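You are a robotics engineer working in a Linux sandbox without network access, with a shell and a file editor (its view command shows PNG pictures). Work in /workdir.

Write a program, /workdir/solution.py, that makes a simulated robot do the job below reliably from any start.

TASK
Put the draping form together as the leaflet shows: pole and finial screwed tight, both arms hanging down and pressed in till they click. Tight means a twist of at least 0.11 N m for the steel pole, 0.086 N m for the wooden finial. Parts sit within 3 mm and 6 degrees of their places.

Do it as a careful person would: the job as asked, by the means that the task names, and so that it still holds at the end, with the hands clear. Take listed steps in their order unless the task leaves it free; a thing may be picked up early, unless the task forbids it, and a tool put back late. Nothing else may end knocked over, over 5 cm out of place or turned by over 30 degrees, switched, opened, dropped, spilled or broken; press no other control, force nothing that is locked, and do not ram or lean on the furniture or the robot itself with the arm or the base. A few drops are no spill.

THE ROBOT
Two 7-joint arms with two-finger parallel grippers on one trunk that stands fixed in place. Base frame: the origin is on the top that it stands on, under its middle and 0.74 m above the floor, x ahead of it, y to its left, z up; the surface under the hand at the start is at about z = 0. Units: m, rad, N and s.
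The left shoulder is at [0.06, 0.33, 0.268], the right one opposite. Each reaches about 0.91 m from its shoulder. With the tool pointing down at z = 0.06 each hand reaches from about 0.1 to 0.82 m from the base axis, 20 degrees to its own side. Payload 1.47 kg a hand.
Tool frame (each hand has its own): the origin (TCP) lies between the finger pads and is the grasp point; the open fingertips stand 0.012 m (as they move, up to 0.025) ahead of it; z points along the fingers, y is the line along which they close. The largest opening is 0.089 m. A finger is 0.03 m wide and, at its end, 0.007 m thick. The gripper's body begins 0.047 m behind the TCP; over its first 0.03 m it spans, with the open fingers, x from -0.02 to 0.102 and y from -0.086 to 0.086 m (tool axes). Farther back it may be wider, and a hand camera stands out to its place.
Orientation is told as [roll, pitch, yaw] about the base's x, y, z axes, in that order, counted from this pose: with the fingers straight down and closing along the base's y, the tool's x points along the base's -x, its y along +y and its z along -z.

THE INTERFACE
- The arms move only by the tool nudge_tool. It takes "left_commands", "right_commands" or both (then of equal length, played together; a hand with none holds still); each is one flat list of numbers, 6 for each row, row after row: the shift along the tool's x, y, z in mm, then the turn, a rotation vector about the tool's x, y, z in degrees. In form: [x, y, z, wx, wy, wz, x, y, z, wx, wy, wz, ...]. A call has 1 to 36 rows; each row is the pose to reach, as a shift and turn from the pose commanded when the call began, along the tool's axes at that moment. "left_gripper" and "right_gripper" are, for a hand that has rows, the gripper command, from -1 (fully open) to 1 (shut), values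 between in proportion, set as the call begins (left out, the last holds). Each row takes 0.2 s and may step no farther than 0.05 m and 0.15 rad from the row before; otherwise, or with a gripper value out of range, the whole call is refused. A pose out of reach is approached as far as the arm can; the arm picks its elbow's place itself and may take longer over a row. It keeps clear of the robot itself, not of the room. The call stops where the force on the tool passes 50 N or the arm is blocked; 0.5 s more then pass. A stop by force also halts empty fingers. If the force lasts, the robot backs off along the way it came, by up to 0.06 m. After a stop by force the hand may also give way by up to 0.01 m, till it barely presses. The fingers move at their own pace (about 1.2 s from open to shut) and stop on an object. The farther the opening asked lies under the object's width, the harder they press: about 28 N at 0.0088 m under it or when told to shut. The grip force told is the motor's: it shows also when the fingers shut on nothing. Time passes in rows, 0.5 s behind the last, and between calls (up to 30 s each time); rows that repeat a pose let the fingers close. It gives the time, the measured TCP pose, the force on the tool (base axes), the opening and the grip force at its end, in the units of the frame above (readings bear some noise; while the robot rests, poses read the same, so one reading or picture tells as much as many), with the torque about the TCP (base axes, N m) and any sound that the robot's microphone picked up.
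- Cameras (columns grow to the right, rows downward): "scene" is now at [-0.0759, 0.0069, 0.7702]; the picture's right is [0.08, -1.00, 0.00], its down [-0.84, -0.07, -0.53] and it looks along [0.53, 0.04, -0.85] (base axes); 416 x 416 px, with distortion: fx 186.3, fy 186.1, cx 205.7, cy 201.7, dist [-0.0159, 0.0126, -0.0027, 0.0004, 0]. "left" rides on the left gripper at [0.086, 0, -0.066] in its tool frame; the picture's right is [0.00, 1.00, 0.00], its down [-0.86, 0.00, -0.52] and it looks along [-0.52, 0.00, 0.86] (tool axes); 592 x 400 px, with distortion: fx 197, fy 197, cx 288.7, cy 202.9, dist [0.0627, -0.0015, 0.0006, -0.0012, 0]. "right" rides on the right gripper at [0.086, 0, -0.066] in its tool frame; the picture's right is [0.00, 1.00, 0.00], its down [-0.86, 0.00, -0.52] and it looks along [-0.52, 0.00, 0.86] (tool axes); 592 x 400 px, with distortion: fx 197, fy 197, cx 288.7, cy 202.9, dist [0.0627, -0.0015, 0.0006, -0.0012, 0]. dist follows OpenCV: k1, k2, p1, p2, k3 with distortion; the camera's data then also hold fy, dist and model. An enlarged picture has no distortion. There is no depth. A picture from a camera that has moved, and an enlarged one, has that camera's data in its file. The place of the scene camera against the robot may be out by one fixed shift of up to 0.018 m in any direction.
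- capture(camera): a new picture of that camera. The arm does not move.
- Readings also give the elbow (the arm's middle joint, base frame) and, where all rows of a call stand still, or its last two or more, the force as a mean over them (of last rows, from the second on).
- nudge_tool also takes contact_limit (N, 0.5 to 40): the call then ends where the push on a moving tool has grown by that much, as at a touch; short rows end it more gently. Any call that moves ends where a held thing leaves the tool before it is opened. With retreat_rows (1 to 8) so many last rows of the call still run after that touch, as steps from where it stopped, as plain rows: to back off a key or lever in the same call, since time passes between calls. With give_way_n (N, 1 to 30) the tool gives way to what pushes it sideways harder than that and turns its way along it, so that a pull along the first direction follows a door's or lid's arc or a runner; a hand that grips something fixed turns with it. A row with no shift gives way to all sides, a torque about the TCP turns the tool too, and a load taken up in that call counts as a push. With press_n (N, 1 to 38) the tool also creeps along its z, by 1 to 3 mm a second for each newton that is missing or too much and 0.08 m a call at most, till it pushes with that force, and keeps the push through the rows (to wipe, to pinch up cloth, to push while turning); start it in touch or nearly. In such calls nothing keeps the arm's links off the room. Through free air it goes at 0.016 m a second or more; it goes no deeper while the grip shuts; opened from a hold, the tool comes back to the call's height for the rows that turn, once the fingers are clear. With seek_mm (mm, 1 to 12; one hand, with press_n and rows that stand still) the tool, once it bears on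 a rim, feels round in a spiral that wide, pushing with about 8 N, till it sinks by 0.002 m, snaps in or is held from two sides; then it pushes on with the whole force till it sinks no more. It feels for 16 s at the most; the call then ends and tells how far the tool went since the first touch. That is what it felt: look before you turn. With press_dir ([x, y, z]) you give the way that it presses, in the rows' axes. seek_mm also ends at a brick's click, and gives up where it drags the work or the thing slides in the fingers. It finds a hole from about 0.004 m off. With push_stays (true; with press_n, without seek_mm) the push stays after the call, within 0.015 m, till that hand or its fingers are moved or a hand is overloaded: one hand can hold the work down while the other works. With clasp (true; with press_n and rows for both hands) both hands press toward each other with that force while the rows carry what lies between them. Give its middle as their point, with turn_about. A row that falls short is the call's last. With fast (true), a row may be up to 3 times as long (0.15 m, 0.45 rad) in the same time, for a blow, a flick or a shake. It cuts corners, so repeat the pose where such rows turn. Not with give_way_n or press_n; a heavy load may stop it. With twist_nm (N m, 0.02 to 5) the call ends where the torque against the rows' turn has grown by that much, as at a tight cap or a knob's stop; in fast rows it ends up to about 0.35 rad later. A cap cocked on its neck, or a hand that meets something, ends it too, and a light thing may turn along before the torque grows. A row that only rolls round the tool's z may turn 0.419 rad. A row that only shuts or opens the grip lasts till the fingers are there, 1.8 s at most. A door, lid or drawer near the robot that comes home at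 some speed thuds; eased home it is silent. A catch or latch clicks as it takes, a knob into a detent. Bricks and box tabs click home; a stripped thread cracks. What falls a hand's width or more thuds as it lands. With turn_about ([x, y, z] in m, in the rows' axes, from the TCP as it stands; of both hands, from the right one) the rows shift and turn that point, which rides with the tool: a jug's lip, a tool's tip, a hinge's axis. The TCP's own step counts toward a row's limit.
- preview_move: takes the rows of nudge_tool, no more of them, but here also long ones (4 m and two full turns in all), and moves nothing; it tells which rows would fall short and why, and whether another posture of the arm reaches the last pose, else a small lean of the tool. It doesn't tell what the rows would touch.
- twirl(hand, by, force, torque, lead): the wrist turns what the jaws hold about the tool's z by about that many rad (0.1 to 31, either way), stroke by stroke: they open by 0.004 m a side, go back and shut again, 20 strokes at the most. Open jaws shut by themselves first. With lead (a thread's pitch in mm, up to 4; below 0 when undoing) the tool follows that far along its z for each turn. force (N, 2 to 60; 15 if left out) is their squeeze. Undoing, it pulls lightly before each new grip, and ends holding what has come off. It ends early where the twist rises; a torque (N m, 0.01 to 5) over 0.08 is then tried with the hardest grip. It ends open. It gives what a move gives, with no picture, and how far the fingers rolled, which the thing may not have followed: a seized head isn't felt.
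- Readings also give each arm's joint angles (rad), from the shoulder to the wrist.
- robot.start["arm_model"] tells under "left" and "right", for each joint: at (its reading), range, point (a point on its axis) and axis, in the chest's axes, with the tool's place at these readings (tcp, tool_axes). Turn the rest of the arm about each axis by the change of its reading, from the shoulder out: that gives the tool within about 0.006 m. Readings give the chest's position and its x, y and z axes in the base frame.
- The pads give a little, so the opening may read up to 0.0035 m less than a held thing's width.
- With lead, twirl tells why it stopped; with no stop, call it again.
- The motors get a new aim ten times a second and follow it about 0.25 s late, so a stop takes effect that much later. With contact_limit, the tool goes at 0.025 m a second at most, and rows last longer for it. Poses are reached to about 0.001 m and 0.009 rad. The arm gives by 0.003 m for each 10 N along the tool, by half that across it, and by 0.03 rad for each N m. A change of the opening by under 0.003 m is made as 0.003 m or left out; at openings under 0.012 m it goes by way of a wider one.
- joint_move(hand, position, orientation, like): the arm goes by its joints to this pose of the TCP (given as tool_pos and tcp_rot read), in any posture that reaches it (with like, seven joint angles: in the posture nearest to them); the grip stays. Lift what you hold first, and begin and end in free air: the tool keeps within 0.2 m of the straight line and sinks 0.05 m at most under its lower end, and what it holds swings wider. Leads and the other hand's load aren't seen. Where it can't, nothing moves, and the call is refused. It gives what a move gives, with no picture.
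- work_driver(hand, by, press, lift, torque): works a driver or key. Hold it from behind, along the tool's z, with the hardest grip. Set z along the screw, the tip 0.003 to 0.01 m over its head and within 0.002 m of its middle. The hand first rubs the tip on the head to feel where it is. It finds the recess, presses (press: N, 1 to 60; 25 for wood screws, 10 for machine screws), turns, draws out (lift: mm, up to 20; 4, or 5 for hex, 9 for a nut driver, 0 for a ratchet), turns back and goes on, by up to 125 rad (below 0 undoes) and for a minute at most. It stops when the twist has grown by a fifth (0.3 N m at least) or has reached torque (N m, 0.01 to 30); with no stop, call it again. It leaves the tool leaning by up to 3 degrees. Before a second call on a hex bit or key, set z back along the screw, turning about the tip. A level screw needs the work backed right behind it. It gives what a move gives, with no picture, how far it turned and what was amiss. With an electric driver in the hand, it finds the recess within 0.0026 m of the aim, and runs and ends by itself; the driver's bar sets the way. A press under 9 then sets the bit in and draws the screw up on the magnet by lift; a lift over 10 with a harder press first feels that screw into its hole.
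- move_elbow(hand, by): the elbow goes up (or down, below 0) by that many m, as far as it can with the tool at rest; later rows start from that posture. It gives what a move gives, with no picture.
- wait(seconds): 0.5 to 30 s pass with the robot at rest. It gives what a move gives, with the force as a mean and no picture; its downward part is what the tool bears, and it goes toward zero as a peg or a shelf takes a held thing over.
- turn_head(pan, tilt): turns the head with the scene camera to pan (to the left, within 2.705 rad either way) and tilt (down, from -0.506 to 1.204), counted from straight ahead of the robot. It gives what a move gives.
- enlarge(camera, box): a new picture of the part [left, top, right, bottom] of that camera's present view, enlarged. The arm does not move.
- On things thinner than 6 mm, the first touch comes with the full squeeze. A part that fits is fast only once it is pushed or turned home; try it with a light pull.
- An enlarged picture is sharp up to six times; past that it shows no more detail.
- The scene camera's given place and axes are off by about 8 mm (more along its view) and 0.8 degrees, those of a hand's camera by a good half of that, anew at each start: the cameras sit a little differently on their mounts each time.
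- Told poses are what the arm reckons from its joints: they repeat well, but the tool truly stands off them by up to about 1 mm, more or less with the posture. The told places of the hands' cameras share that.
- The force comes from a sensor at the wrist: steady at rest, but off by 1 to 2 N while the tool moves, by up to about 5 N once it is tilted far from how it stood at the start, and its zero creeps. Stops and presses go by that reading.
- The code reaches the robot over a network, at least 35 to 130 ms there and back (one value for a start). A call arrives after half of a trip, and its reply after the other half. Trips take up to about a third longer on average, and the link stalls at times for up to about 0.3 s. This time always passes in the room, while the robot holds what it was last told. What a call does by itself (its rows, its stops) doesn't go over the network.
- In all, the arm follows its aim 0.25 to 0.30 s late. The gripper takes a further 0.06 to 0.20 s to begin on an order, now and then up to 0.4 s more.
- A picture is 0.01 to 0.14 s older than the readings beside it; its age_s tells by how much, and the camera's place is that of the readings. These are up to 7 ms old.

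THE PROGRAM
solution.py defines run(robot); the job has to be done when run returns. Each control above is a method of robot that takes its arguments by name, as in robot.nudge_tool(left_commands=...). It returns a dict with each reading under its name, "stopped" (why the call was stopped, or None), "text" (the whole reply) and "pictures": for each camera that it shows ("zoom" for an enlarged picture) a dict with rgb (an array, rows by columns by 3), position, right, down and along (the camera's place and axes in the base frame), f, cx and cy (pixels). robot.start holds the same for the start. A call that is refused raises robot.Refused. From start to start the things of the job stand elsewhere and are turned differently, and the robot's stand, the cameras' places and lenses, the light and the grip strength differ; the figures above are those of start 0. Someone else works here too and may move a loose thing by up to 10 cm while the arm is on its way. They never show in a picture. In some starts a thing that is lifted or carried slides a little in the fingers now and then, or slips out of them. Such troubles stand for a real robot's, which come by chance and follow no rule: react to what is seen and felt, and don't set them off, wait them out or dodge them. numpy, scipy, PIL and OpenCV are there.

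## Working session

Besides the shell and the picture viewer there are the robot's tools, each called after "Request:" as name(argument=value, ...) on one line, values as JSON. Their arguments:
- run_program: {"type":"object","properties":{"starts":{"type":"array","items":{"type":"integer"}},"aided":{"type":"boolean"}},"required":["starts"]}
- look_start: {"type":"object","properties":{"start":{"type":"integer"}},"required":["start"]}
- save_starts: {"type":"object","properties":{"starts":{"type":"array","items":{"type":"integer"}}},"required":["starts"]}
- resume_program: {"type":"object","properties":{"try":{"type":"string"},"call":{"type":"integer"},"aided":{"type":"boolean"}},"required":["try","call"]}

Start 0 reads:
time_s: 0.0
left_tool_pos: [0.4245, 0.1843, 0.2993]
left_tcp_rot: [0.0, 0.0, 0.0]
left_force: [0.0, 0.0, 0.0]
left_torque: [0.0, 0.0, 0.0]
left_grip_width: 0.0889
left_finger_force: 0.0
left_joint angles: [0.913, -0.33, -0.459, 2.133, -0.148, 1.311, -2.627]
left_elbow: [0.0469, 0.3841, 0.56]
right_tool_pos: [0.3633, -0.1451, 0.3368]
right_tcp_rot: [-0.002, 0.0, 0.0]
right_force: [0.0, 0.0, 0.0]
right_torque: [0.0, 0.0, 0.0]
right_grip_width: 0.0889
right_finger_force: 0.0
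right_joint angles: [1.018, -0.454, -0.367, 2.131, -0.161, 1.44, -2.435]
right_elbow: [0.0321, -0.4121, 0.5529]
chest position: [-0.0001, 0.0, 0.268]
chest axes: [[1.0, 0.0004, 0.0], [-0.0004, 1.0, 0.0], [0.0, 0.0, 1.0]]
head pan, tilt: [0.08, 1.007]
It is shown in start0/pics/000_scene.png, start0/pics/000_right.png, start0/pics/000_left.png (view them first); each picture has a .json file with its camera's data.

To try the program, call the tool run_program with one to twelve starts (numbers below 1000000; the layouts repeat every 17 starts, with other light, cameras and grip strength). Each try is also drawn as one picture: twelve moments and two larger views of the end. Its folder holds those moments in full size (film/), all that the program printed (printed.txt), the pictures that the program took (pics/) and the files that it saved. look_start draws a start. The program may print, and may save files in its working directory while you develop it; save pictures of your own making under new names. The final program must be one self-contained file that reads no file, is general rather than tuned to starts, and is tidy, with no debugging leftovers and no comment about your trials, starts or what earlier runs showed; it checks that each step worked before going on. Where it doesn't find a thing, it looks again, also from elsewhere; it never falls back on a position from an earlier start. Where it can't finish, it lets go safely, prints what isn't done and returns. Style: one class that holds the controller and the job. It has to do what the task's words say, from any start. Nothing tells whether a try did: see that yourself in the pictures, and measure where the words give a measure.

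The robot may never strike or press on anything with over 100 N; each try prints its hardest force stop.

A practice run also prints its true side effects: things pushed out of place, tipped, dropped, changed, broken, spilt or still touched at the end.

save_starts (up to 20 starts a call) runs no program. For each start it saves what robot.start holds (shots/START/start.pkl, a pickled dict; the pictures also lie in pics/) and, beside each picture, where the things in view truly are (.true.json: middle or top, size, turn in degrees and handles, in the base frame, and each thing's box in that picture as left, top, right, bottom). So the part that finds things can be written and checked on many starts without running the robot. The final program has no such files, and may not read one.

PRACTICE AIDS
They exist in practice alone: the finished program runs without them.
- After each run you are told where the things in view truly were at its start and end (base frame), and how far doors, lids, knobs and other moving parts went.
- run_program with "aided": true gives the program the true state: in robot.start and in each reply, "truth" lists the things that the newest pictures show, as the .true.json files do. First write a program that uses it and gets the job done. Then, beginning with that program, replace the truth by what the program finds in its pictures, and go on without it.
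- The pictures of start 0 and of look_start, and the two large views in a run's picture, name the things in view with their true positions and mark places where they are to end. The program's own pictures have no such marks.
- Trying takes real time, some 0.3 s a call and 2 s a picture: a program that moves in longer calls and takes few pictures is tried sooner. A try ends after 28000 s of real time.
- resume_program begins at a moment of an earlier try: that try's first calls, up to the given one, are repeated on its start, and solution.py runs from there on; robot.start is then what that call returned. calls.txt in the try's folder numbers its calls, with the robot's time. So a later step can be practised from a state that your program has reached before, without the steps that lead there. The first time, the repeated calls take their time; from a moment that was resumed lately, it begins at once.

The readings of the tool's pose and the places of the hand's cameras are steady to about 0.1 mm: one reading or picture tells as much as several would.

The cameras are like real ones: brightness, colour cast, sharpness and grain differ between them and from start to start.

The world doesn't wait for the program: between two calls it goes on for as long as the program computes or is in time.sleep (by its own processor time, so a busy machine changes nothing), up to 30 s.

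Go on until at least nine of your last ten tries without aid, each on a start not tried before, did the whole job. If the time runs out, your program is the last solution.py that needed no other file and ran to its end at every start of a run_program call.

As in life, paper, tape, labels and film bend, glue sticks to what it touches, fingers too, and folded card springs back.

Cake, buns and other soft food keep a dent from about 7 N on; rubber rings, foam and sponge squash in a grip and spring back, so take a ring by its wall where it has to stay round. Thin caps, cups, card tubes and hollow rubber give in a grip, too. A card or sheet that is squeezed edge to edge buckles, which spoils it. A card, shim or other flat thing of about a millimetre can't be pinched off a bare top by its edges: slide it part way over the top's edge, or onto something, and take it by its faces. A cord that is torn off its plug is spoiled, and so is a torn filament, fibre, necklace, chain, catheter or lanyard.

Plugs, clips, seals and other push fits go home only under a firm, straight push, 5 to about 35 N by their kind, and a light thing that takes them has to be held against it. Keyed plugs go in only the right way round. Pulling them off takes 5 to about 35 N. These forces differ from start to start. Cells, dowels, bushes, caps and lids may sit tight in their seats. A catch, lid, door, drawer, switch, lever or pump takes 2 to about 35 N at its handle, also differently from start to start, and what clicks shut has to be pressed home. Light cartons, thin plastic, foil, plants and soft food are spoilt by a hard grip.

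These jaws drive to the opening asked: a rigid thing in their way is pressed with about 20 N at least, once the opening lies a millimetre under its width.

```bash
cd /workdir; ls -laR . | head -50; cat start0/pics/*.json; nproc; free -g; python3 -V
```

```text
.:
total 16
drwxr-xr-x  4 agent agent 4096 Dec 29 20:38 .
drwxr-xr-x 22 root  root  4096 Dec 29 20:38 ..
drwxr-xr-x  2 agent agent 4096 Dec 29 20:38 pics
drwxr-xr-x  3 agent agent 4096 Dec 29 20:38 start0

./pics:
total 8
drwxr-xr-x 2 agent agent 4096 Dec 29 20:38 .
drwxr-xr-x 4 agent agent 4096 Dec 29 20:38 ..

./start0:
total 12
drwxr-xr-x 3 agent agent 4096 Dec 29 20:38 .
drwxr-xr-x 4 agent agent 4096 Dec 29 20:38 ..
drwxr-xr-x 2 agent agent 4096 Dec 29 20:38 pics

./start0/pics:
total 936
drwxr-xr-x 2 agent agent   4096 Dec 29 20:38 .
drwxr-xr-x 3 agent agent   4096 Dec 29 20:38 ..
-rw-r--r-- 1 agent agent    276 Jan  1  1970 000_left.json
-rw-r--r-- 1 agent agent 361824 Jan  1  1970 000_left.png
-rw-r--r-- 1 agent agent    273 Jan  1  1970 000_right.json
-rw-r--r-- 1 agent agent 293043 Jan  1  1970 000_right.png
-rw-r--r-- 1 agent agent    278 Jan  1  1970 000_scene.json
-rw-r--r-- 1 agent agent 276171 Jan  1  1970 000_scene.png
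{"position": [0.3395, 0.1847, 0.3655], "right": [0.0003, 1.0, -0.0004], "down": [0.8553, -0.0001, 0.5182], "along": [0.5182, -0.0005, -0.8553], "f": 197.0, "cx": 288.7, "cy": 202.9, "fy": 197.0, "dist": [0.0627, -0.0015, 0.0006, -0.0012, 0], "model": "radial", "age_s": 0.017}{"position": [0.2779, -0.1449, 0.4025], "right": [0.0, 1.0, -0.0013], "down": [0.8551, 0.0007, 0.5184], "along": [0.5184, -0.0011, -0.8551], "f": 197.0, "cx": 288.7, "cy": 202.9, "fy": 197.0, "dist": [0.0627, -0.0015, 0.0006, -0.0012, 0], "model": "radial", "age_s": 0.017}{"position": [-0.0759, 0.0069, 0.7702], "right": [0.0813, -0.9967, 0.0], "down": [-0.8426, -0.0688, -0.5341], "along": [0.5324, 0.0434, -0.8454], "f": 186.3, "cx": 205.7, "cy": 201.7, "fy": 186.1, "dist": [-0.0159, 0.0126, -0.0027, 0.0004, 0], "model": "radial", "age_s": 0.044}2
               total        used        free      shared  buff/cache   available
Mem:               3           0           3           0           0           3
Swap:              0           0           0
Python 3.13.15
```

View /workdir/start0/pics/000_scene.png

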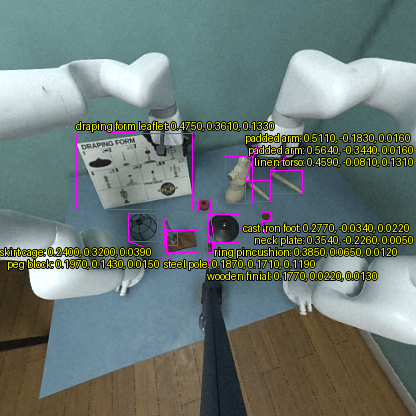

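View /workdir/start0/pics/000_right.png

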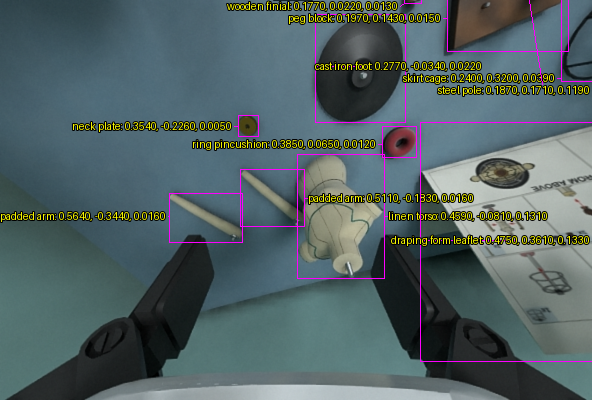

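View /workdir/start0/pics/000_left.png

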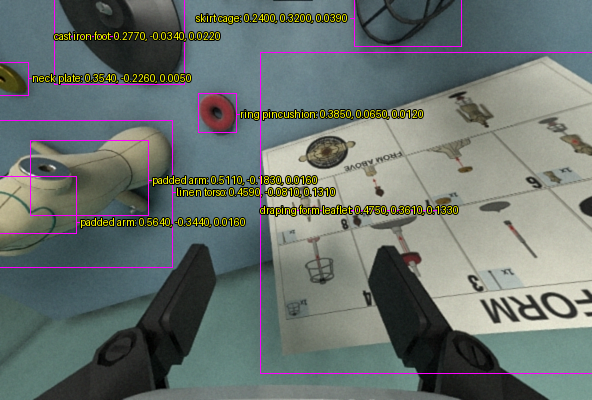

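Request:
save_starts(starts=[0,1,2,3,4,5,6,7,8,9,10,11,12,13,14,15,16])

```text
shots/0: start.pkl, pics/000_scene.true.json, pics/000_right.true.json, pics/000_left.true.json
shots/1: start.pkl, pics/000_scene.true.json, pics/000_right.true.json, pics/000_left.true.json
shots/2: start.pkl, pics/000_scene.true.json, pics/000_right.true.json, pics/000_left.true.json
shots/3: start.pkl, pics/000_scene.true.json, pics/000_right.true.json, pics/000_left.true.json
shots/4: start.pkl, pics/000_scene.true.json, pics/000_right.true.json, pics/000_left.true.json
shots/5: start.pkl, pics/000_scene.true.json, pics/000_right.true.json, pics/000_left.true.json
shots/6: start.pkl, pics/000_scene.true.json, pics/000_right.true.json, pics/000_left.true.json
shots/7: start.pkl, pics/000_scene.true.json, pics/000_right.true.json, pics/000_left.true.json
shots/8: start.pkl, pics/000_scene.true.json, pics/000_right.true.json, pics/000_left.true.json
shots/9: start.pkl, pics/000_scene.true.json, pics/000_right.true.json, pics/000_left.true.json
shots/10: start.pkl, pics/000_scene.true.json, pics/000_right.true.json, pics/000_left.true.json
shots/11: start.pkl, pics/000_scene.true.json, pics/000_right.true.json, pics/000_left.true.json
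shots/12: start.pkl, pics/000_scene.true.json, pics/000_right.true.json, pics/000_left.true.json
shots/13: start.pkl, pics/000_scene.true.json, pics/000_right.true.json, pics/000_left.true.json
shots/14: start.pkl, pics/000_scene.true.json, pics/000_right.true.json, pics/000_left.true.json
shots/15: start.pkl, pics/000_scene.true.json, pics/000_right.true.json, pics/000_left.true.json
shots/16: start.pkl, pics/000_scene.true.json, pics/000_right.true.json, pics/000_left.true.json
```

Request:
look_start(start=1)

```text
time_s: 0.0
left_tool_pos: [0.385, 0.3733, 0.2927]
left_tcp_rot: [0.002, -0.004, 0.001]
left_force: [0.0, 0.0, 0.0]
left_torque: [0.0, 0.0, 0.0]
left_grip_width: 0.0887
left_finger_force: 0.1
left_joint angles: [-0.712, -0.59, 0.452, 2.332, 0.251, 1.356, 2.759]
left_elbow: [-0.0191, 0.2319, 0.538]
right_tool_pos: [0.4612, -0.0406, 0.3461]
right_tcp_rot: [0.0, 0.0, -0.002]
right_force: [0.0, 0.0, 0.0]
right_torque: [0.0, 0.0, 0.0]
right_grip_width: 0.0887
right_finger_force: 0.1
right_joint angles: [0.478, 0.059, 0.152, 1.634, -0.009, 1.45, -2.51]
right_elbow: [0.118, -0.2908, 0.5571]
chest position: [-0.0001, 0.0, 0.2679]
chest axes: [[1.0, -0.0002, 0.0], [0.0002, 1.0, 0.0], [0.0, 0.0, 1.0]]
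head pan, tilt: [0.124, 1.171]
pictures: runs/002_start1/pics/000_scene.png, runs/002_start1/pics/000_right.png, runs/002_start1/pics/000_left.png
```

```bash
cd /workdir; cat shots/0/pics/000_scene.true.json; echo; python3 -c "
import pickle
d=pickle.load(open('shots/0/start.pkl','rb'))
for k,v in d.items():
    if k=='pictures':
        for c,p in v.items(): print(c,{kk:(vv if kk!='rgb' else vv.shape) for kk,vv in p.items()})
    else: print(k,v)
"; ls shots/0/pics; pip list 2>/dev/null
```

```text
{"time_s": 0.0, "things": [{"name": "cast iron foot", "centre": [0.277, -0.034, 0.022], "size": [0.139, 0.139, 0.043], "yaw": -37.0, "tilt": 0, "foot_top_z": [0.0, 0.043], "box": [208, 214, 239, 242]}, {"name": "ring pincushion", "centre": [0.385, 0.065, 0.012], "size": [0.054, 0.051, 0.024], "yaw": -106.0, "tilt": 0, "foot_top_z": [0.0, 0.024], "box": [198, 199, 210, 211]}, {"name": "skirt cage", "centre": [0.24, 0.32, 0.039], "size": [0.117, 0.117, 0.079], "yaw": -46.0, "tilt": 0, "foot_top_z": [-0.001, 0.078], "box": [128, 213, 157, 241]}, {"name": "linen torso", "centre": [0.459, -0.081, 0.131], "size": [0.128, 0.081, 0.262], "yaw": -43.0, "tilt": 0, "foot_top_z": [0.0, 0.262], "box": [225, 156, 252, 203]}, {"name": "neck plate", "centre": [0.354, -0.226, 0.005], "size": [0.037, 0.035, 0.009], "yaw": 175.0, "tilt": 0, "foot_top_z": [0.0, 0.009], "box": [261, 212, 270, 220]}, {"name": "steel pole", "centre": [0.187, 0.171, 0.119], "size": [0.025, 0.024, 0.205], "yaw": -70.0, "tilt": 0, "foot_top_z": [0.016, 0.221], "box": [164, 219, 177, 245]}, {"name": "wooden finial", "centre": [0.177, 0.022, 0.013], "size": [0.027, 0.027, 0.041], "yaw": -39.0, "tilt": 80, "foot_top_z": [-0.006, 0.031], "box": [207, 242, 212, 252]}, {"name": "padded arm", "centre": [0.564, -0.344, 0.016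], "size": [0.023, 0.183, 0.04], "yaw": 143.0, "tilt": 150, "foot_top_z": [-0.009, 0.041], "box": [270, 170, 302, 193]}, {"name": "padded arm", "centre": [0.511, -0.183, 0.016], "size": [0.023, 0.183, 0.04], "yaw": 138.0, "tilt": 150, "foot_top_z": [-0.009, 0.041], "box": [245, 180, 270, 201]}, {"name": "draping form leaflet", "centre": [0.475, 0.361, 0.133], "size": [0.42, 0.193, 0.265], "yaw": -72.0, "tilt": 0, "foot_top_z": [0.0, 0.265], "box": [76, 133, 192, 209]}, {"name": "peg block", "centre": [0.197, 0.143, 0.015], "size": [0.12, 0.07, 0.029], "yaw": -70.0, "tilt": 0, "foot_top_z": [0.0, 0.029], "box": [166, 230, 197, 252]}]}
stopped None
text time_s: 0.0
left_tool_pos: [0.4245, 0.1843, 0.2993]
left_tcp_rot: [0.0, 0.0, 0.0]
left_force: [0.0, 0.0, 0.0]
left_torque: [0.0, 0.0, 0.0]
left_grip_width: 0.0889
left_finger_force: 0.0
left_joint angles: [0.913, -0.33, -0.459, 2.133, -0.148, 1.311, -2.627]
left_elbow: [0.0469, 0.3841, 0.56]
right_tool_pos: [0.3633, -0.1451, 0.3368]
right_tcp_rot: [-0.002, 0.0, 0.0]
right_force: [0.0, 0.0, 0.0]
right_torque: [0.0, 0.0, 0.0]
right_grip_width: 0.0889
right_finger_force: 0.0
right_joint angles: [1.018, -0.454, -0.367, 2.131, -0.161, 1.44, -2.435]
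right_elbow: [0.0321, -0.4121, 0.5529]
chest position: [-0.0001, 0.0, 0.268]
chest axes: [[1.0, 0.0004, 0.0], [-0.0004, 1.0, 0.0], [0.0, 0.0, 1.0]]
head pan, tilt: [0.08, 1.007]
time_s 0.0
left_tool_pos [0.4245, 0.1843, 0.2993]
left_tcp_rot [0.0, 0.0, 0.0]
left_force [0.0, 0.0, 0.0]
left_torque [0.0, 0.0, 0.0]
left_grip_width 0.0889
left_finger_force 0.0
left_joint angles [0.913, -0.33, -0.459, 2.133, -0.148, 1.311, -2.627]
left_elbow [0.0469, 0.3841, 0.56]
right_tool_pos [0.3633, -0.1451, 0.3368]
right_tcp_rot [-0.002, 0.0, 0.0]
right_force [0.0, 0.0, 0.0]
right_torque [0.0, 0.0, 0.0]
right_grip_width 0.0889
right_finger_force 0.0
right_joint angles [1.018, -0.454, -0.367, 2.131, -0.161, 1.44, -2.435]
right_elbow [0.0321, -0.4121, 0.5529]
chest position [-0.0001, 0.0, 0.268]
chest axes [[1.0, 0.0004, 0.0], [-0.0004, 1.0, 0.0], [0.0, 0.0, 1.0]]
head pan, tilt [0.08, 1.007]
scene {'position': array([-0.0759,  0.0069,  0.7702]), 'right': array([ 0.0813, -0.9967,  0.    ]), 'down': array([-0.8426, -0.0688, -0.5341]), 'along': array([ 0.5324,  0.0434, -0.8454]), 'f': 186.3, 'cx': 205.7, 'cy': 201.7, 'fy': 186.1, 'dist': array([-0.0159,  0.0126, -0.0027,  0.0004,  0.    ]), 'model': 'radial', 'age_s': 0.044, 'rgb': (416, 416, 3)}
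right {'position': array([ 0.2779, -0.1449,  0.4025]), 'right': array([ 0.    ,  1.    , -0.0013]), 'down': array([8.551e-01, 7.000e-04, 5.184e-01]), 'along': array([ 0.5184, -0.0011, -0.8551]), 'f': 197.0, 'cx': 288.7, 'cy': 202.9, 'fy': 197.0, 'dist': array([ 0.0627, -0.0015,  0.0006, -0.0012,  0.    ]), 'model': 'radial', 'age_s': 0.017, 'rgb': (400, 592, 3)}
left {'position': array([0.3395, 0.1847, 0.3655]), 'right': array([ 3.e-04,  1.e+00, -4.e-04]), 'down': array([ 8.553e-01, -1.000e-04,  5.182e-01]), 'along': array([ 5.182e-01, -5.000e-04, -8.553e-01]), 'f': 197.0, 'cx': 288.7, 'cy': 202.9, 'fy': 197.0, 'dist': array([ 0.0627, -0.0015,  0.0006, -0.0012,  0.    ]), 'model': 'radial', 'age_s': 0.017, 'rgb': (400, 592, 3)}
arm_model {'left': {'at': [0.91298, -0.33039, -0.45832, 2.13227, -0.14905, 1.31039, -2.62637], 'range': [[-3.05433, 3.05433], [-2.02458, 2.05949], [-3.05433, 3.05433], [-0.05236, 3.15905], [-3.05433, 3.05433], [-1.65806, 3.10669], [-3.05433, 3.05433]], 'point': [[0.06, 0.33, 0.0], [0.06, 0.33, 0.0], [0.0019, 0.4052, 0.2772], [0.0475, 0.3842, 0.2925], [0.3584, 0.2215, 0.2783], [0.3584, 0.2215, 0.2783], [0.4245, 0.184, 0.1813]], 'axis': [[0.0, 0.0, -1.0], [0.7914, 0.6113, 0.0], [0.1983, -0.2567, -0.9459], [0.4538, 0.8795, -0.1435], [-0.8409, 0.476, 0.2575], [0.4926, 0.8703, -0.0001], [0.0001, 0.0001, 1.0]], 'slides': [False, False, False, False, False, False, False], 'tcp': [0.4245, 0.184, 0.0315], 'tool_axes': [[-1.0, -0.0002, 0.0001], [-0.0002, 1.0, -0.0001], [-0.0001, -0.0001, -1.0]]}, 'right': {'at': [1.01753, -0.45379, -0.36652, 2.13122, -0.1597, 1.44007, -2.43543], 'range': [[-3.05433, 3.05433], [-2.02458, 2.05949], [-3.05433, 3.05433], [-0.05236, 3.15905], [-3.05433, 3.05433], [-1.65806, 3.10669], [-3.05433, 3.05433]], 'point': [[0.06, -0.33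, 0.0], [0.06, -0.33, 0.0], [-0.0075, -0.4393, 0.2634], [0.0317, -0.4117, 0.2849], [0.3056, -0.1941, 0.3158], [0.3056, -0.1941, 0.3158], [0.3634, -0.1449, 0.2188]], 'axis': [[0.0, 0.0, 1.0], [-0.8508, 0.5255, 0.0], [-0.2303, -0.3729, 0.8988], [-0.625, 0.7646, 0.1571], [0.7542, 0.6434, -0.1311], [-0.6491, 0.7607, -0.0006], [-0.0002, -0.0009, -1.0]], 'slides': [False, False, False, False, False, False, False], 'tcp': [0.3634, -0.145, 0.069], 'tool_axes': [[-1.0, -0.0003, 0.0002], [-0.0003, 1.0, -0.0009], [-0.0002, -0.0009, -1.0]]}}
000_left.json
000_left.png
000_left.true.json
000_right.json
000_right.png
000_right.true.json
000_scene.json
000_scene.png
000_scene.true.json
```

View /workdir/runs/002_start1/pics/000_scene.png

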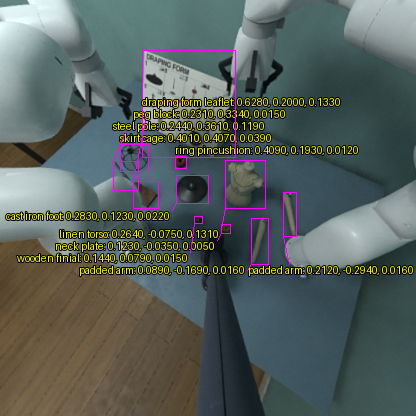

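```bash
cd /workdir; mkdir -p dev; cat > dev/layouts.py <<'E'
import json,pickle,numpy as np,cv2
ims=[]
for s in range(17):
    d=pickle.load(open(f'shots/{s}/start.pkl','rb'))
    T={}
    for c in ['scene','left','right']:
        for t in json.load(open(f'shots/{s}/pics/000_{c}.true.json'))['things']:
            T[(t['name'],tuple(t['centre']))]=t
    print('start',s,d['head pan, tilt'],d['left_tool_pos'],d['right_tool_pos'],d['chest position'])
    for k,t in sorted(T.items()): print('   ',t['name'],t['centre'],t['size'],t['yaw'],t['tilt'])
    im=d['pictures']['scene']['rgb'][:,:,::-1].copy()
    cv2.putText(im,str(s),(5,20),0,0.7,(0,0,255),2)
    ims.append(im)
ims.append(np.zeros_like(ims[0]))
cv2.imwrite('dev/a.png',np.vstack([np.hstack(ims[i:i+3]) for i in range(0,9,3)]))
cv2.imwrite('dev/b.png',np.vstack([np.hstack(ims[i:i+3]) for i in range(9,18,3)]))
E
python3 dev/layouts.py
cat > solution.py <<'E'
import numpy as np
def run(robot):
    print(dir(robot))
    r=robot.nudge_tool(left_commands=sum([[0,40*i,0,0,0,0] for i in range(1,2)],[]))
    print(r['text']); print(r['pictures'].keys())
    r=robot.enlarge(camera='scene',box=[135,40,245,150])
    print(r['text']); print({k:v for k,v in r['pictures']['zoom'].items() if k!='rgb'}, r['pictures']['zoom']['rgb'].shape)
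E
```

```text
start 0 [0.08, 1.007] [0.4245, 0.1843, 0.2993] [0.3633, -0.1451, 0.3368] [-0.0001, 0.0, 0.268]
    cast iron foot [0.277, -0.034, 0.022] [0.139, 0.139, 0.043] -37.0 0
    draping form leaflet [0.475, 0.361, 0.133] [0.42, 0.193, 0.265] -72.0 0
    linen torso [0.459, -0.081, 0.131] [0.128, 0.081, 0.262] -43.0 0
    neck plate [0.354, -0.226, 0.005] [0.037, 0.035, 0.009] 175.0 0
    padded arm [0.511, -0.183, 0.016] [0.023, 0.183, 0.04] 138.0 150
    padded arm [0.564, -0.344, 0.016] [0.023, 0.183, 0.04] 143.0 150
    peg block [0.197, 0.143, 0.015] [0.12, 0.07, 0.029] -70.0 0
    ring pincushion [0.385, 0.065, 0.012] [0.054, 0.051, 0.024] -106.0 0
    skirt cage [0.24, 0.32, 0.039] [0.117, 0.117, 0.079] -46.0 0
    steel pole [0.187, 0.171, 0.119] [0.025, 0.024, 0.205] -70.0 0
    wooden finial [0.177, 0.022, 0.013] [0.027, 0.027, 0.041] -39.0 80
start 1 [0.124, 1.171] [0.385, 0.3733, 0.2927] [0.4612, -0.0406, 0.3461] [-0.0001, 0.0, 0.2679]
    cast iron foot [0.283, 0.123, 0.022] [0.139, 0.139, 0.043] -177.0 0
    draping form leaflet [0.628, 0.2, 0.133] [0.42, 0.193, 0.265] -114.0 0
    linen torso [0.264, -0.075, 0.131] [0.128, 0.081, 0.262] -119.0 0
    neck plate [0.123, -0.035, 0.005] [0.037, 0.035, 0.009] -103.0 0
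    padded arm [0.089, -0.169, 0.016] [0.023, 0.183, 0.04] 78.0 150
    padded arm [0.212, -0.294, 0.016] [0.023, 0.183, 0.04] 100.0 150
    peg block [0.231, 0.334, 0.015] [0.12, 0.07, 0.029] -116.0 0
    ring pincushion [0.409, 0.193, 0.012] [0.054, 0.051, 0.024] -77.0 0
    skirt cage [0.401, 0.407, 0.039] [0.117, 0.117, 0.079] -98.0 0
    steel pole [0.244, 0.361, 0.119] [0.025, 0.024, 0.205] -116.0 0
    wooden finial [0.144, 0.079, 0.015] [0.027, 0.027, 0.041] 69.0 133
start 2 [0.023, 0.939] [0.4383, 0.1464, 0.2504] [0.3532, -0.1691, 0.3266] [0.0001, -0.0, 0.2679]
    cast iron foot [0.392, -0.026, 0.022] [0.139, 0.139, 0.043] 30.0 0
    draping form leaflet [0.458, 0.354, 0.133] [0.42, 0.193, 0.265] -60.0 0
    linen torso [0.604, -0.119, 0.131] [0.128, 0.081, 0.262] 0.0 0
    neck plate [0.253, -0.067, 0.005] [0.037, 0.035, 0.009] -113.0 0
    padded arm [0.408, -0.308, 0.016] [0.023, 0.183, 0.04] 110.0 150
    padded arm [0.526, -0.385, 0.016] [0.023, 0.183, 0.04] 124.0 150
    peg block [0.218, 0.098, 0.015] [0.12, 0.07, 0.029] -75.0 0
    ring pincushion [0.309, 0.176, 0.012] [0.054, 0.051, 0.024] -52.0 0
    skirt cage [0.24, 0.307, 0.039] [0.117, 0.117, 0.079] -79.0 0
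    steel pole [0.211, 0.127, 0.119] [0.025, 0.024, 0.205] -75.0 0
    wooden finial [0.283, 0.078, 0.013] [0.027, 0.027, 0.041] 3.0 80
start 3 [0.079, 0.99] [0.4474, 0.1191, 0.2545] [0.4289, -0.2417, 0.3354] [0.0, 0.0002, 0.268]
    cast iron foot [0.259, -0.057, 0.022] [0.139, 0.139, 0.043] 156.0 0
    draping form leaflet [0.453, 0.374, 0.133] [0.42, 0.193, 0.265] -69.0 0
    linen torso [0.497, -0.044, 0.131] [0.128, 0.081, 0.262] -72.0 0
    neck plate [0.209, -0.234, 0.005] [0.037, 0.035, 0.009] 37.0 0
    padded arm [0.396, -0.202, 0.016] [0.023, 0.183, 0.04] 101.0 150
    padded arm [0.553, -0.253, 0.016] [0.023, 0.183, 0.04] 95.0 150
    peg block [0.16, 0.102, 0.015] [0.12, 0.07, 0.029] -64.0 0
    ring pincushion [0.289, 0.16, 0.012] [0.054, 0.051, 0.024] -64.0 0
    skirt cage [0.212, 0.265, 0.039] [0.117, 0.117, 0.079] -52.0 0
    steel pole [0.147, 0.129, 0.119] [0.025, 0.024, 0.205] -64.0 0
    wooden finial [0.383, 0.124, 0.013] [0.027, 0.027, 0.041] -22.0 80
start 4 [0.244, 1.098] [0.3483, 0.5381, 0.3487] [0.3871, 0.0594, 0.3172] [-0.0001, -0.0, 0.268]
    cast iron foot [0.308, 0.157, 0.022] [0.139, 0.139, 0.043] 129.0 0
    draping form leaflet [0.678, 0.25, 0.133] [0.42, 0.193, 0.265] -114.0 0
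    linen torso [0.399, -0.057, 0.131] [0.128, 0.081, 0.262] 104.0 0
    neck plate [0.17, 0.094, 0.005] [0.037, 0.035, 0.009] 179.0 0
    padded arm [0.149, -0.192, 0.016] [0.023, 0.183, 0.04] 90.0 150
    padded arm [0.238, -0.133, 0.016] [0.023, 0.183, 0.04] 30.0 150
    peg block [0.251, 0.376, 0.015] [0.12, 0.07, 0.029] -128.0 0
    ring pincushion [0.403, 0.336, 0.012] [0.054, 0.051, 0.024] -118.0 0
    skirt cage [0.438, 0.492, 0.039] [0.117, 0.117, 0.079] -89.0 0
    steel pole [0.269, 0.4, 0.119] [0.025, 0.024, 0.205] -128.0 0
    wooden finial [0.203, 0.41, 0.013] [0.027, 0.027, 0.041] 92.0 80
start 5 [-0.021, 1.031] [0.479, 0.1263, 0.2694] [0.4433, -0.2493, 0.271] [0.0, 0.0, 0.2679]
    cast iron foot [0.252, -0.086, 0.022] [0.139, 0.139, 0.043] 31.0 0
    draping form leaflet [0.514, 0.303, 0.133] [0.42, 0.193, 0.265] -69.0 0
    linen torso [0.525, -0.103, 0.131] [0.128, 0.081, 0.262] -58.0 0
    neck plate [0.353, -0.172, 0.005] [0.037, 0.035, 0.009] 89.0 0
    padded arm [0.357, -0.332, 0.016] [0.023, 0.183, 0.04] 122.0 150
    padded arm [0.523, -0.36, 0.016] [0.023, 0.183, 0.04] 92.0 150
    peg block [0.149, 0.067, 0.015] [0.12, 0.07, 0.029] -86.0 0
    ring pincushion [0.254, 0.113, 0.012] [0.054, 0.051, 0.024] -44.0 0
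    skirt cage [0.233, 0.311, 0.039] [0.117, 0.117, 0.079] -73.0 0
    steel pole [0.147, 0.097, 0.119] [0.025, 0.024, 0.205] -86.0 0
    wooden finial [0.365, 0.047, 0.015] [0.027, 0.027, 0.041] -120.0 133
start 6 [0.072, 1.103] [0.3782, 0.5447, 0.3495] [0.3887, 0.0497, 0.3442] [-0.0, -0.0, 0.268]
    cast iron foot [0.176, 0.084, 0.022] [0.139, 0.139, 0.043] -94.0 0
    draping form leaflet [0.628, 0.2, 0.133] [0.42, 0.193, 0.265] -114.0 0
    linen torso [0.367, -0.108, 0.131] [0.128, 0.081, 0.262] -105.0 0
    neck plate [0.144, -0.045, 0.005] [0.037, 0.035, 0.009] 148.0 0
    padded arm [0.112, -0.236, 0.016] [0.023, 0.183, 0.04] 81.0 150
    padded arm [0.185, -0.156, 0.016] [0.023, 0.183, 0.04] 94.0 150
    peg block [0.224, 0.273, 0.015] [0.12, 0.07, 0.029] -137.0 0
    ring pincushion [0.377, 0.151, 0.012] [0.054, 0.051, 0.024] -116.0 0
    skirt cage [0.409, 0.381, 0.039] [0.117, 0.117, 0.079] -135.0 0
    steel pole [0.246, 0.294, 0.119] [0.025, 0.024, 0.205] -137.0 0
start 7 [0.215, 1.052] [0.4002, 0.5004, 0.2948] [0.4965, 0.0237, 0.3046] [-0.0, 0.0001, 0.2679]
    cast iron foot [0.35, 0.102, 0.022] [0.139, 0.139, 0.043] -86.0 0
    draping form leaflet [0.65, 0.35, 0.133] [0.42, 0.193, 0.265] -100.0 0
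    linen torso [0.451, -0.097, 0.131] [0.128, 0.081, 0.262] 17.0 0
    neck plate [0.191, 0.188, 0.005] [0.037, 0.035, 0.009] 3.0 0
    padded arm [0.191, -0.167, 0.016] [0.023, 0.183, 0.04] 88.0 150
    padded arm [0.196, -0.099, 0.016] [0.023, 0.183, 0.04] 87.0 150
    peg block [0.332, 0.303, 0.015] [0.12, 0.07, 0.029] -129.0 0
    ring pincushion [0.271, 0.462, 0.012] [0.054, 0.051, 0.024] 163.0 0
    skirt cage [0.501, 0.416, 0.039] [0.117, 0.117, 0.079] -114.0 0
    steel pole [0.351, 0.326, 0.119] [0.025, 0.024, 0.205] -129.0 0
    wooden finial [0.191, 0.108, 0.015] [0.027, 0.027, 0.041] 58.0 133
start 8 [0.176, 1.112] [0.373, 0.4163, 0.3301] [0.4619, -0.0177, 0.2886] [-0.0001, 0.0, 0.2679]
    cast iron foot [0.219, 0.166, 0.022] [0.139, 0.139, 0.043] -160.0 0
    draping form leaflet [0.669, 0.275, 0.133] [0.42, 0.193, 0.265] -109.0 0
    linen torso [0.398, 0.036, 0.131] [0.128, 0.081, 0.262] -101.0 0
    neck plate [0.423, 0.169, 0.005] [0.037, 0.035, 0.009] 52.0 0
    padded arm [0.089, -0.163, 0.016] [0.023, 0.183, 0.04] 61.0 150
    padded arm [0.287, -0.17, 0.016] [0.023, 0.183, 0.04] 53.0 150
    peg block [0.355, 0.375, 0.015] [0.12, 0.07, 0.029] -109.0 0
    ring pincushion [0.236, 0.4, 0.012] [0.054, 0.051, 0.024] -179.0 0
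    skirt cage [0.499, 0.443, 0.039] [0.117, 0.117, 0.079] -111.0 0
    steel pole [0.365, 0.403, 0.119] [0.025, 0.024, 0.205] -109.0 0
    wooden finial [0.149, 0.031, 0.015] [0.027, 0.027, 0.041] 56.0 133
start 9 [0.023, 0.965] [0.3652, 0.1418, 0.3121] [0.4359, -0.1563, 0.2395] [-0.0001, 0.0002, 0.268]
    cast iron foot [0.316, -0.084, 0.022] [0.139, 0.139, 0.043] -147.0 0
    draping form leaflet [0.514, 0.303, 0.133] [0.42, 0.193, 0.265] -69.0 0
    linen torso [0.549, -0.103, 0.131] [0.128, 0.081, 0.262] -72.0 0
    neck plate [0.441, 0.003, 0.005] [0.037, 0.035, 0.009] 30.0 0
    padded arm [0.389, -0.255, 0.016] [0.023, 0.183, 0.04] 124.0 150
    padded arm [0.458, -0.34, 0.016] [0.023, 0.183, 0.04] 128.0 150
    peg block [0.157, 0.151, 0.015] [0.12, 0.07, 0.029] -47.0 0
    ring pincushion [0.362, 0.118, 0.012] [0.054, 0.051, 0.024] -50.0 0
    skirt cage [0.248, 0.269, 0.039] [0.117, 0.117, 0.079] -77.0 0
    steel pole [0.136, 0.173, 0.119] [0.025, 0.024, 0.205] -47.0 0
    wooden finial [0.287, 0.069, 0.015] [0.027, 0.027, 0.041] 72.0 133
start 10 [-0.01, 1.018] [0.3902, 0.0304, 0.289] [0.3719, -0.3773, 0.329] [0.0, 0.0001, 0.268]
    cast iron foot [0.188, -0.13, 0.022] [0.139, 0.139, 0.043] 68.0 0
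    draping form leaflet [0.514, 0.303, 0.133] [0.42, 0.193, 0.265] -69.0 0
    linen torso [0.518, -0.11, 0.131] [0.128, 0.081, 0.262] -66.0 0
    neck plate [0.253, -0.289, 0.005] [0.037, 0.035, 0.009] -78.0 0
    padded arm [0.449, -0.259, 0.016] [0.023, 0.183, 0.04] 88.0 150
    padded arm [0.464, -0.392, 0.016] [0.023, 0.183, 0.04] 69.0 150
    peg block [0.115, 0.09, 0.015] [0.12, 0.07, 0.029] -78.0 0
    ring pincushion [0.398, -0.001, 0.012] [0.054, 0.051, 0.024] -177.0 0
    skirt cage [0.186, 0.255, 0.039] [0.117, 0.117, 0.079] -83.0 0
    steel pole [0.109, 0.119, 0.119] [0.025, 0.024, 0.205] -78.0 0
    wooden finial [0.214, 0.047, 0.013] [0.027, 0.027, 0.041] -104.0 80
start 11 [-0.038, 1.031] [0.4135, 0.2069, 0.3229] [0.4355, -0.1567, 0.3009] [-0.0001, 0.0, 0.268]
    cast iron foot [0.348, -0.016, 0.022] [0.139, 0.139, 0.043] -51.0 0
    draping form leaflet [0.474, 0.356, 0.133] [0.42, 0.193, 0.265] -65.0 0
    linen torso [0.541, -0.092, 0.131] [0.128, 0.081, 0.262] 55.0 0
    neck plate [0.222, -0.107, 0.005] [0.037, 0.035, 0.009] 2.0 0
    padded arm [0.406, -0.223, 0.016] [0.023, 0.183, 0.04] 135.0 150
    padded arm [0.452, -0.359, 0.016] [0.023, 0.183, 0.04] 75.0 150
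    peg block [0.213, 0.16, 0.015] [0.12, 0.07, 0.029] -54.0 0
    ring pincushion [0.373, 0.14, 0.012] [0.054, 0.051, 0.024] -54.0 0
    skirt cage [0.272, 0.295, 0.039] [0.117, 0.117, 0.079] -69.0 0
    steel pole [0.195, 0.184, 0.119] [0.025, 0.024, 0.205] -54.0 0
    wooden finial [0.188, 0.01, 0.015] [0.027, 0.027, 0.041] -95.0 133
start 12 [0.241, 1.065] [0.403, 0.4018, 0.3095] [0.3903, 0.0348, 0.2933] [-0.0002, -0.0, 0.268]
    cast iron foot [0.168, 0.111, 0.022] [0.139, 0.139, 0.043] -85.0 0
    draping form leaflet [0.69, 0.29, 0.133] [0.42, 0.193, 0.265] -117.0 0
    linen torso [0.437, -0.048, 0.131] [0.128, 0.081, 0.262] 126.0 0
    neck plate [0.233, -0.023, 0.005] [0.037, 0.035, 0.009] 19.0 0
    padded arm [0.203, -0.209, 0.016] [0.023, 0.183, 0.04] 87.0 150
    padded arm [0.258, -0.169, 0.016] [0.023, 0.183, 0.04] 73.0 150
    peg block [0.26, 0.341, 0.015] [0.12, 0.07, 0.029] -113.0 0
    ring pincushion [0.393, 0.217, 0.012] [0.054, 0.051, 0.024] -101.0 0
    skirt cage [0.448, 0.41, 0.039] [0.117, 0.117, 0.079] -103.0 0
    steel pole [0.272, 0.369, 0.119] [0.025, 0.024, 0.205] -113.0 0
    wooden finial [0.308, 0.223, 0.015] [0.027, 0.027, 0.041] -8.0 133
start 13 [0.0, 1.044] [0.412, 0.3395, 0.2712] [0.5497, -0.3298, 0.2716] [0.0002, 0.0001, 0.2678]
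    cast iron foot [0.204, 0.064, 0.022] [0.139, 0.139, 0.043] 147.0 0
    draping form leaflet [0.677, 0.15, 0.133] [0.42, 0.193, 0.265] -114.0 0
    linen torso [0.416, -0.205, 0.131] [0.128, 0.081, 0.262] 125.0 0
    neck plate [0.421, 0.065, 0.005] [0.037, 0.035, 0.009] 19.0 0
    padded arm [0.075, -0.181, 0.016] [0.023, 0.183, 0.04] 28.0 150
    padded arm [0.185, -0.205, 0.016] [0.023, 0.183, 0.04] 56.0 150
    peg block [0.258, 0.28, 0.015] [0.12, 0.07, 0.029] -125.0 0
    ring pincushion [0.431, -0.018, 0.012] [0.054, 0.051, 0.024] -178.0 0
    skirt cage [0.419, 0.403, 0.039] [0.117, 0.117, 0.079] -87.0 0
    steel pole [0.275, 0.304, 0.119] [0.025, 0.024, 0.205] -125.0 0
    wooden finial [0.291, 0.226, 0.015] [0.027, 0.027, 0.041] 108.0 133
start 14 [-0.164, 0.984] [0.3847, 0.0737, 0.3232] [0.4336, -0.3107, 0.2661] [0.0, -0.0001, 0.2681]
    cast iron foot [0.355, -0.089, 0.022] [0.139, 0.139, 0.043] 45.0 0
    draping form leaflet [0.505, 0.246, 0.133] [0.42, 0.193, 0.265] -69.0 0
    linen torso [0.562, -0.181, 0.131] [0.128, 0.081, 0.262] -49.0 0
    neck plate [0.214, -0.176, 0.005] [0.037, 0.035, 0.009] 151.0 0
    padded arm [0.358, -0.345, 0.016] [0.023, 0.183, 0.04] 113.0 150
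    padded arm [0.464, -0.459, 0.016] [0.023, 0.183, 0.04] 80.0 150
    peg block [0.177, -0.024, 0.015] [0.12, 0.07, 0.029] -82.0 0
    ring pincushion [0.33, 0.06, 0.012] [0.054, 0.051, 0.024] -41.0 0
    skirt cage [0.245, 0.161, 0.039] [0.117, 0.117, 0.079] -49.0 0
    steel pole [0.173, 0.006, 0.119] [0.025, 0.024, 0.205] -82.0 0
    wooden finial [0.171, 0.071, 0.015] [0.027, 0.027, 0.041] 5.0 133
start 15 [-0.14, 0.965] [0.3605, 0.1532, 0.3337] [0.348, -0.1794, 0.3447] [0.0001, -0.0001, 0.2681]
    cast iron foot [0.364, -0.08, 0.022] [0.139, 0.139, 0.043] 131.0 0
    draping form leaflet [0.434, 0.37, 0.133] [0.42, 0.193, 0.265] -60.0 0
    linen torso [0.598, -0.102, 0.131] [0.128, 0.081, 0.262] -141.0 0
    neck plate [0.426, 0.083, 0.005] [0.037, 0.035, 0.009] -93.0 0
    padded arm [0.396, -0.223, 0.016] [0.023, 0.183, 0.04] 129.0 150
    padded arm [0.455, -0.405, 0.016] [0.023, 0.183, 0.04] 77.0 150
    peg block [0.15, 0.005, 0.015] [0.12, 0.07, 0.029] -45.0 0
    ring pincushion [0.296, 0.087, 0.012] [0.054, 0.051, 0.024] -165.0 0
    skirt cage [0.222, 0.196, 0.039] [0.117, 0.117, 0.079] -37.0 0
    steel pole [0.129, 0.027, 0.119] [0.025, 0.024, 0.205] -45.0 0
    wooden finial [0.497, 0.017, 0.015] [0.027, 0.027, 0.041] -47.0 133
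start 16 [0.201, 1.066] [0.367, 0.4973, 0.3278] [0.5033, 0.0128, 0.2471] [0.0001, -0.0001, 0.2679]
    cast iron foot [0.171, 0.086, 0.022] [0.139, 0.139, 0.043] 73.0 0
    draping form leaflet [0.698, 0.316, 0.133] [0.42, 0.193, 0.265] -112.0 0
    linen torso [0.431, -0.05, 0.131] [0.128, 0.081, 0.262] 28.0 0
    neck plate [0.189, 0.252, 0.005] [0.037, 0.035, 0.009] 15.0 0
    padded arm [0.149, -0.123, 0.016] [0.023, 0.183, 0.04] 95.0 150
    padded arm [0.339, -0.168, 0.016] [0.023, 0.183, 0.04] 83.0 150
    peg block [0.297, 0.372, 0.015] [0.12, 0.07, 0.029] -103.0 0
    ring pincushion [0.406, 0.254, 0.012] [0.054, 0.051, 0.024] -150.0 0
    skirt cage [0.485, 0.423, 0.039] [0.117, 0.117, 0.079] -121.0 0
    steel pole [0.303, 0.401, 0.119] [0.025, 0.024, 0.205] -103.0 0
    wooden finial [0.198, 0.253, 0.022] [0.027, 0.027, 0.041] 92.0 78
```

View /workdir/dev/a.png

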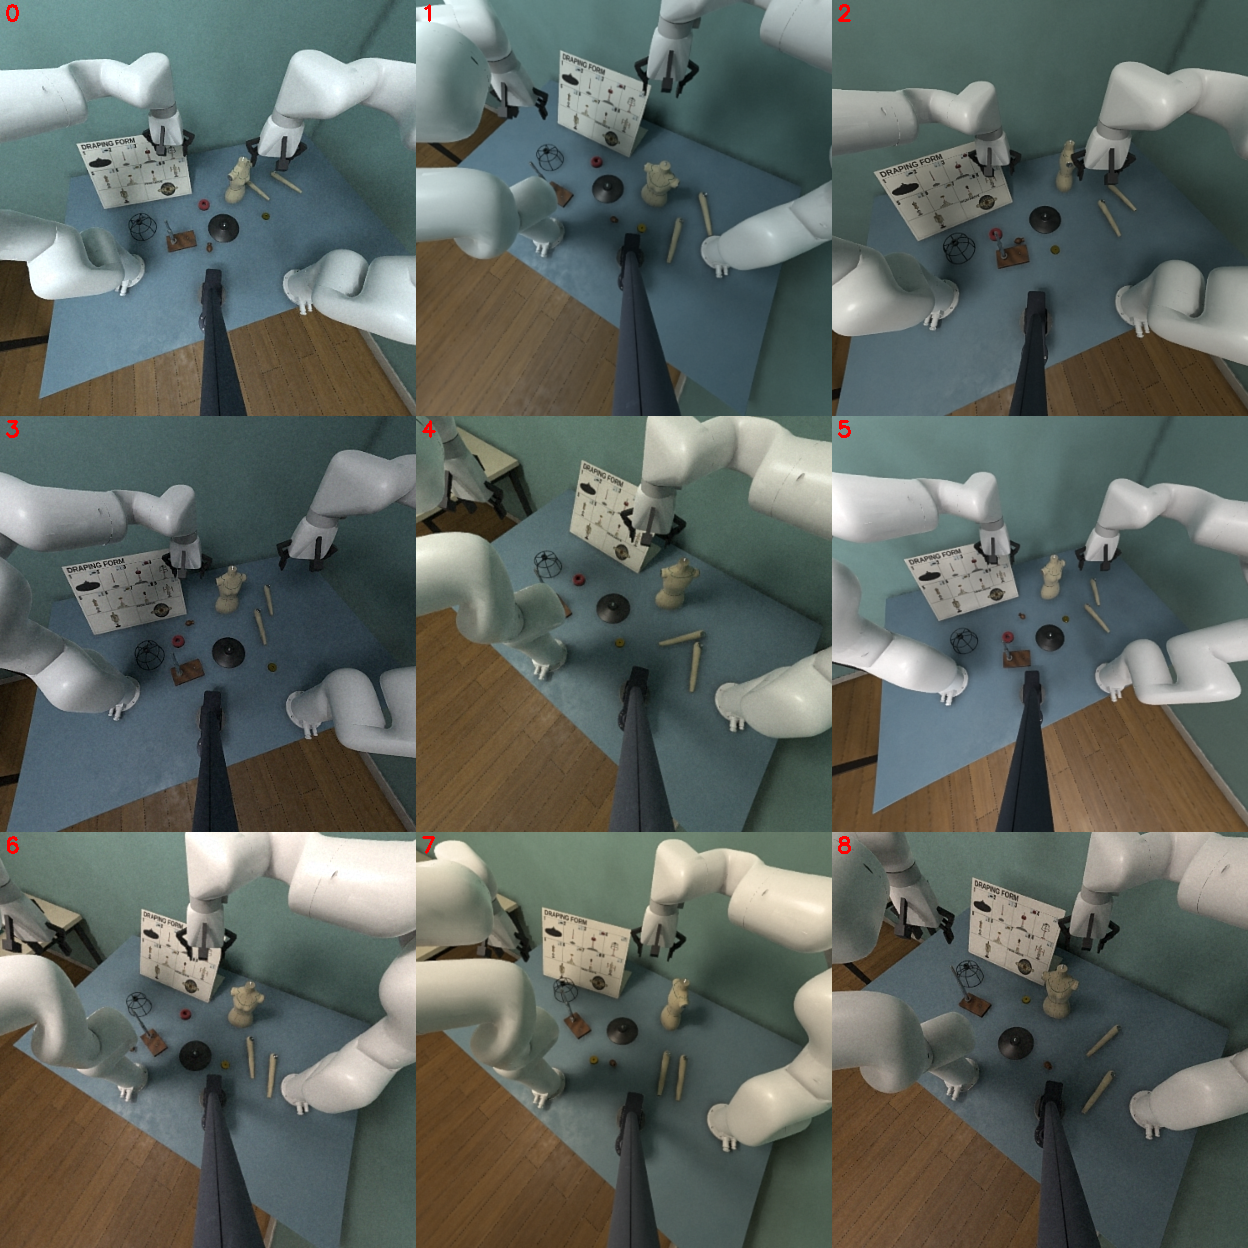

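View /workdir/dev/b.png

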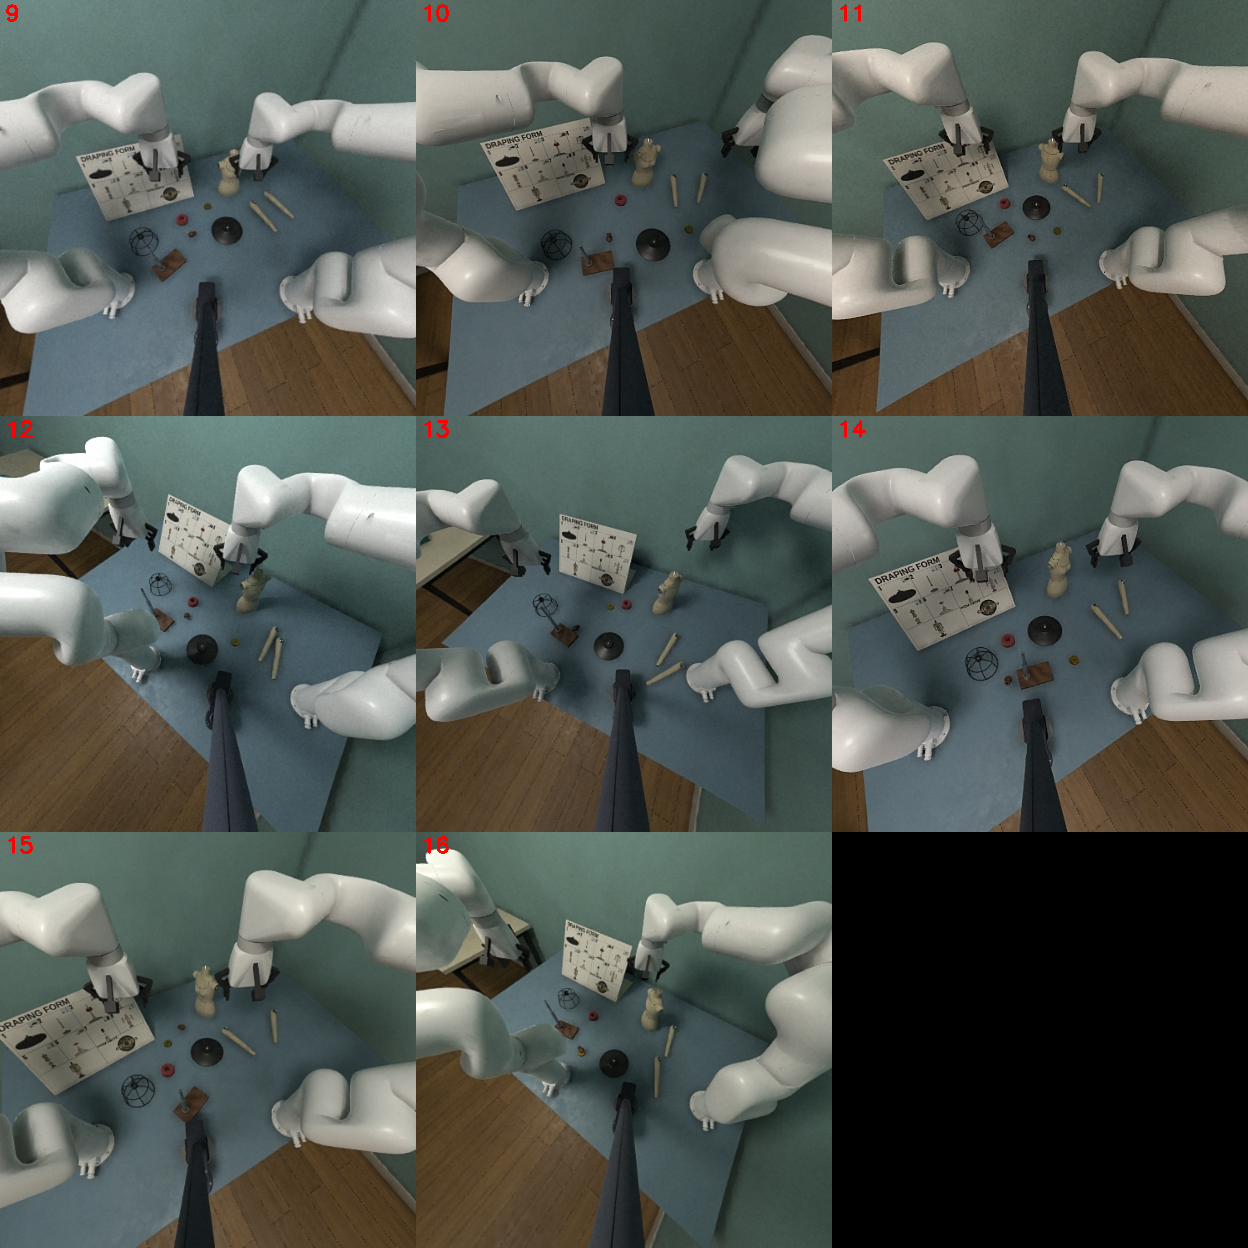

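```bash
cd /workdir; cat > solution.py <<'E'
import numpy as np
def run(robot):
    print([a for a in dir(robot) if not a.startswith('_')])
    r=robot.nudge_tool(left_commands=sum([[0,-10*i,-25*i,0,0,0] for i in range(1,8)],[]))
    print(r['text']); print(r['pictures'].keys())
    r=robot.enlarge(camera='scene',box=[0,135,170,270])
    print(r['text']); print({k:v for k,v in r['pictures']['zoom'].items() if k!='rgb'}, r['pictures']['zoom']['rgb'].shape)
    for b in ([0,145,85,215],[60,135,145,205],[20,195,105,265],[85,175,170,245]):
        r=robot.enlarge(camera='scene',box=b)
        print(r['pictures']['zoom']['rgb'].shape)
E
```

```text
(no output)
```

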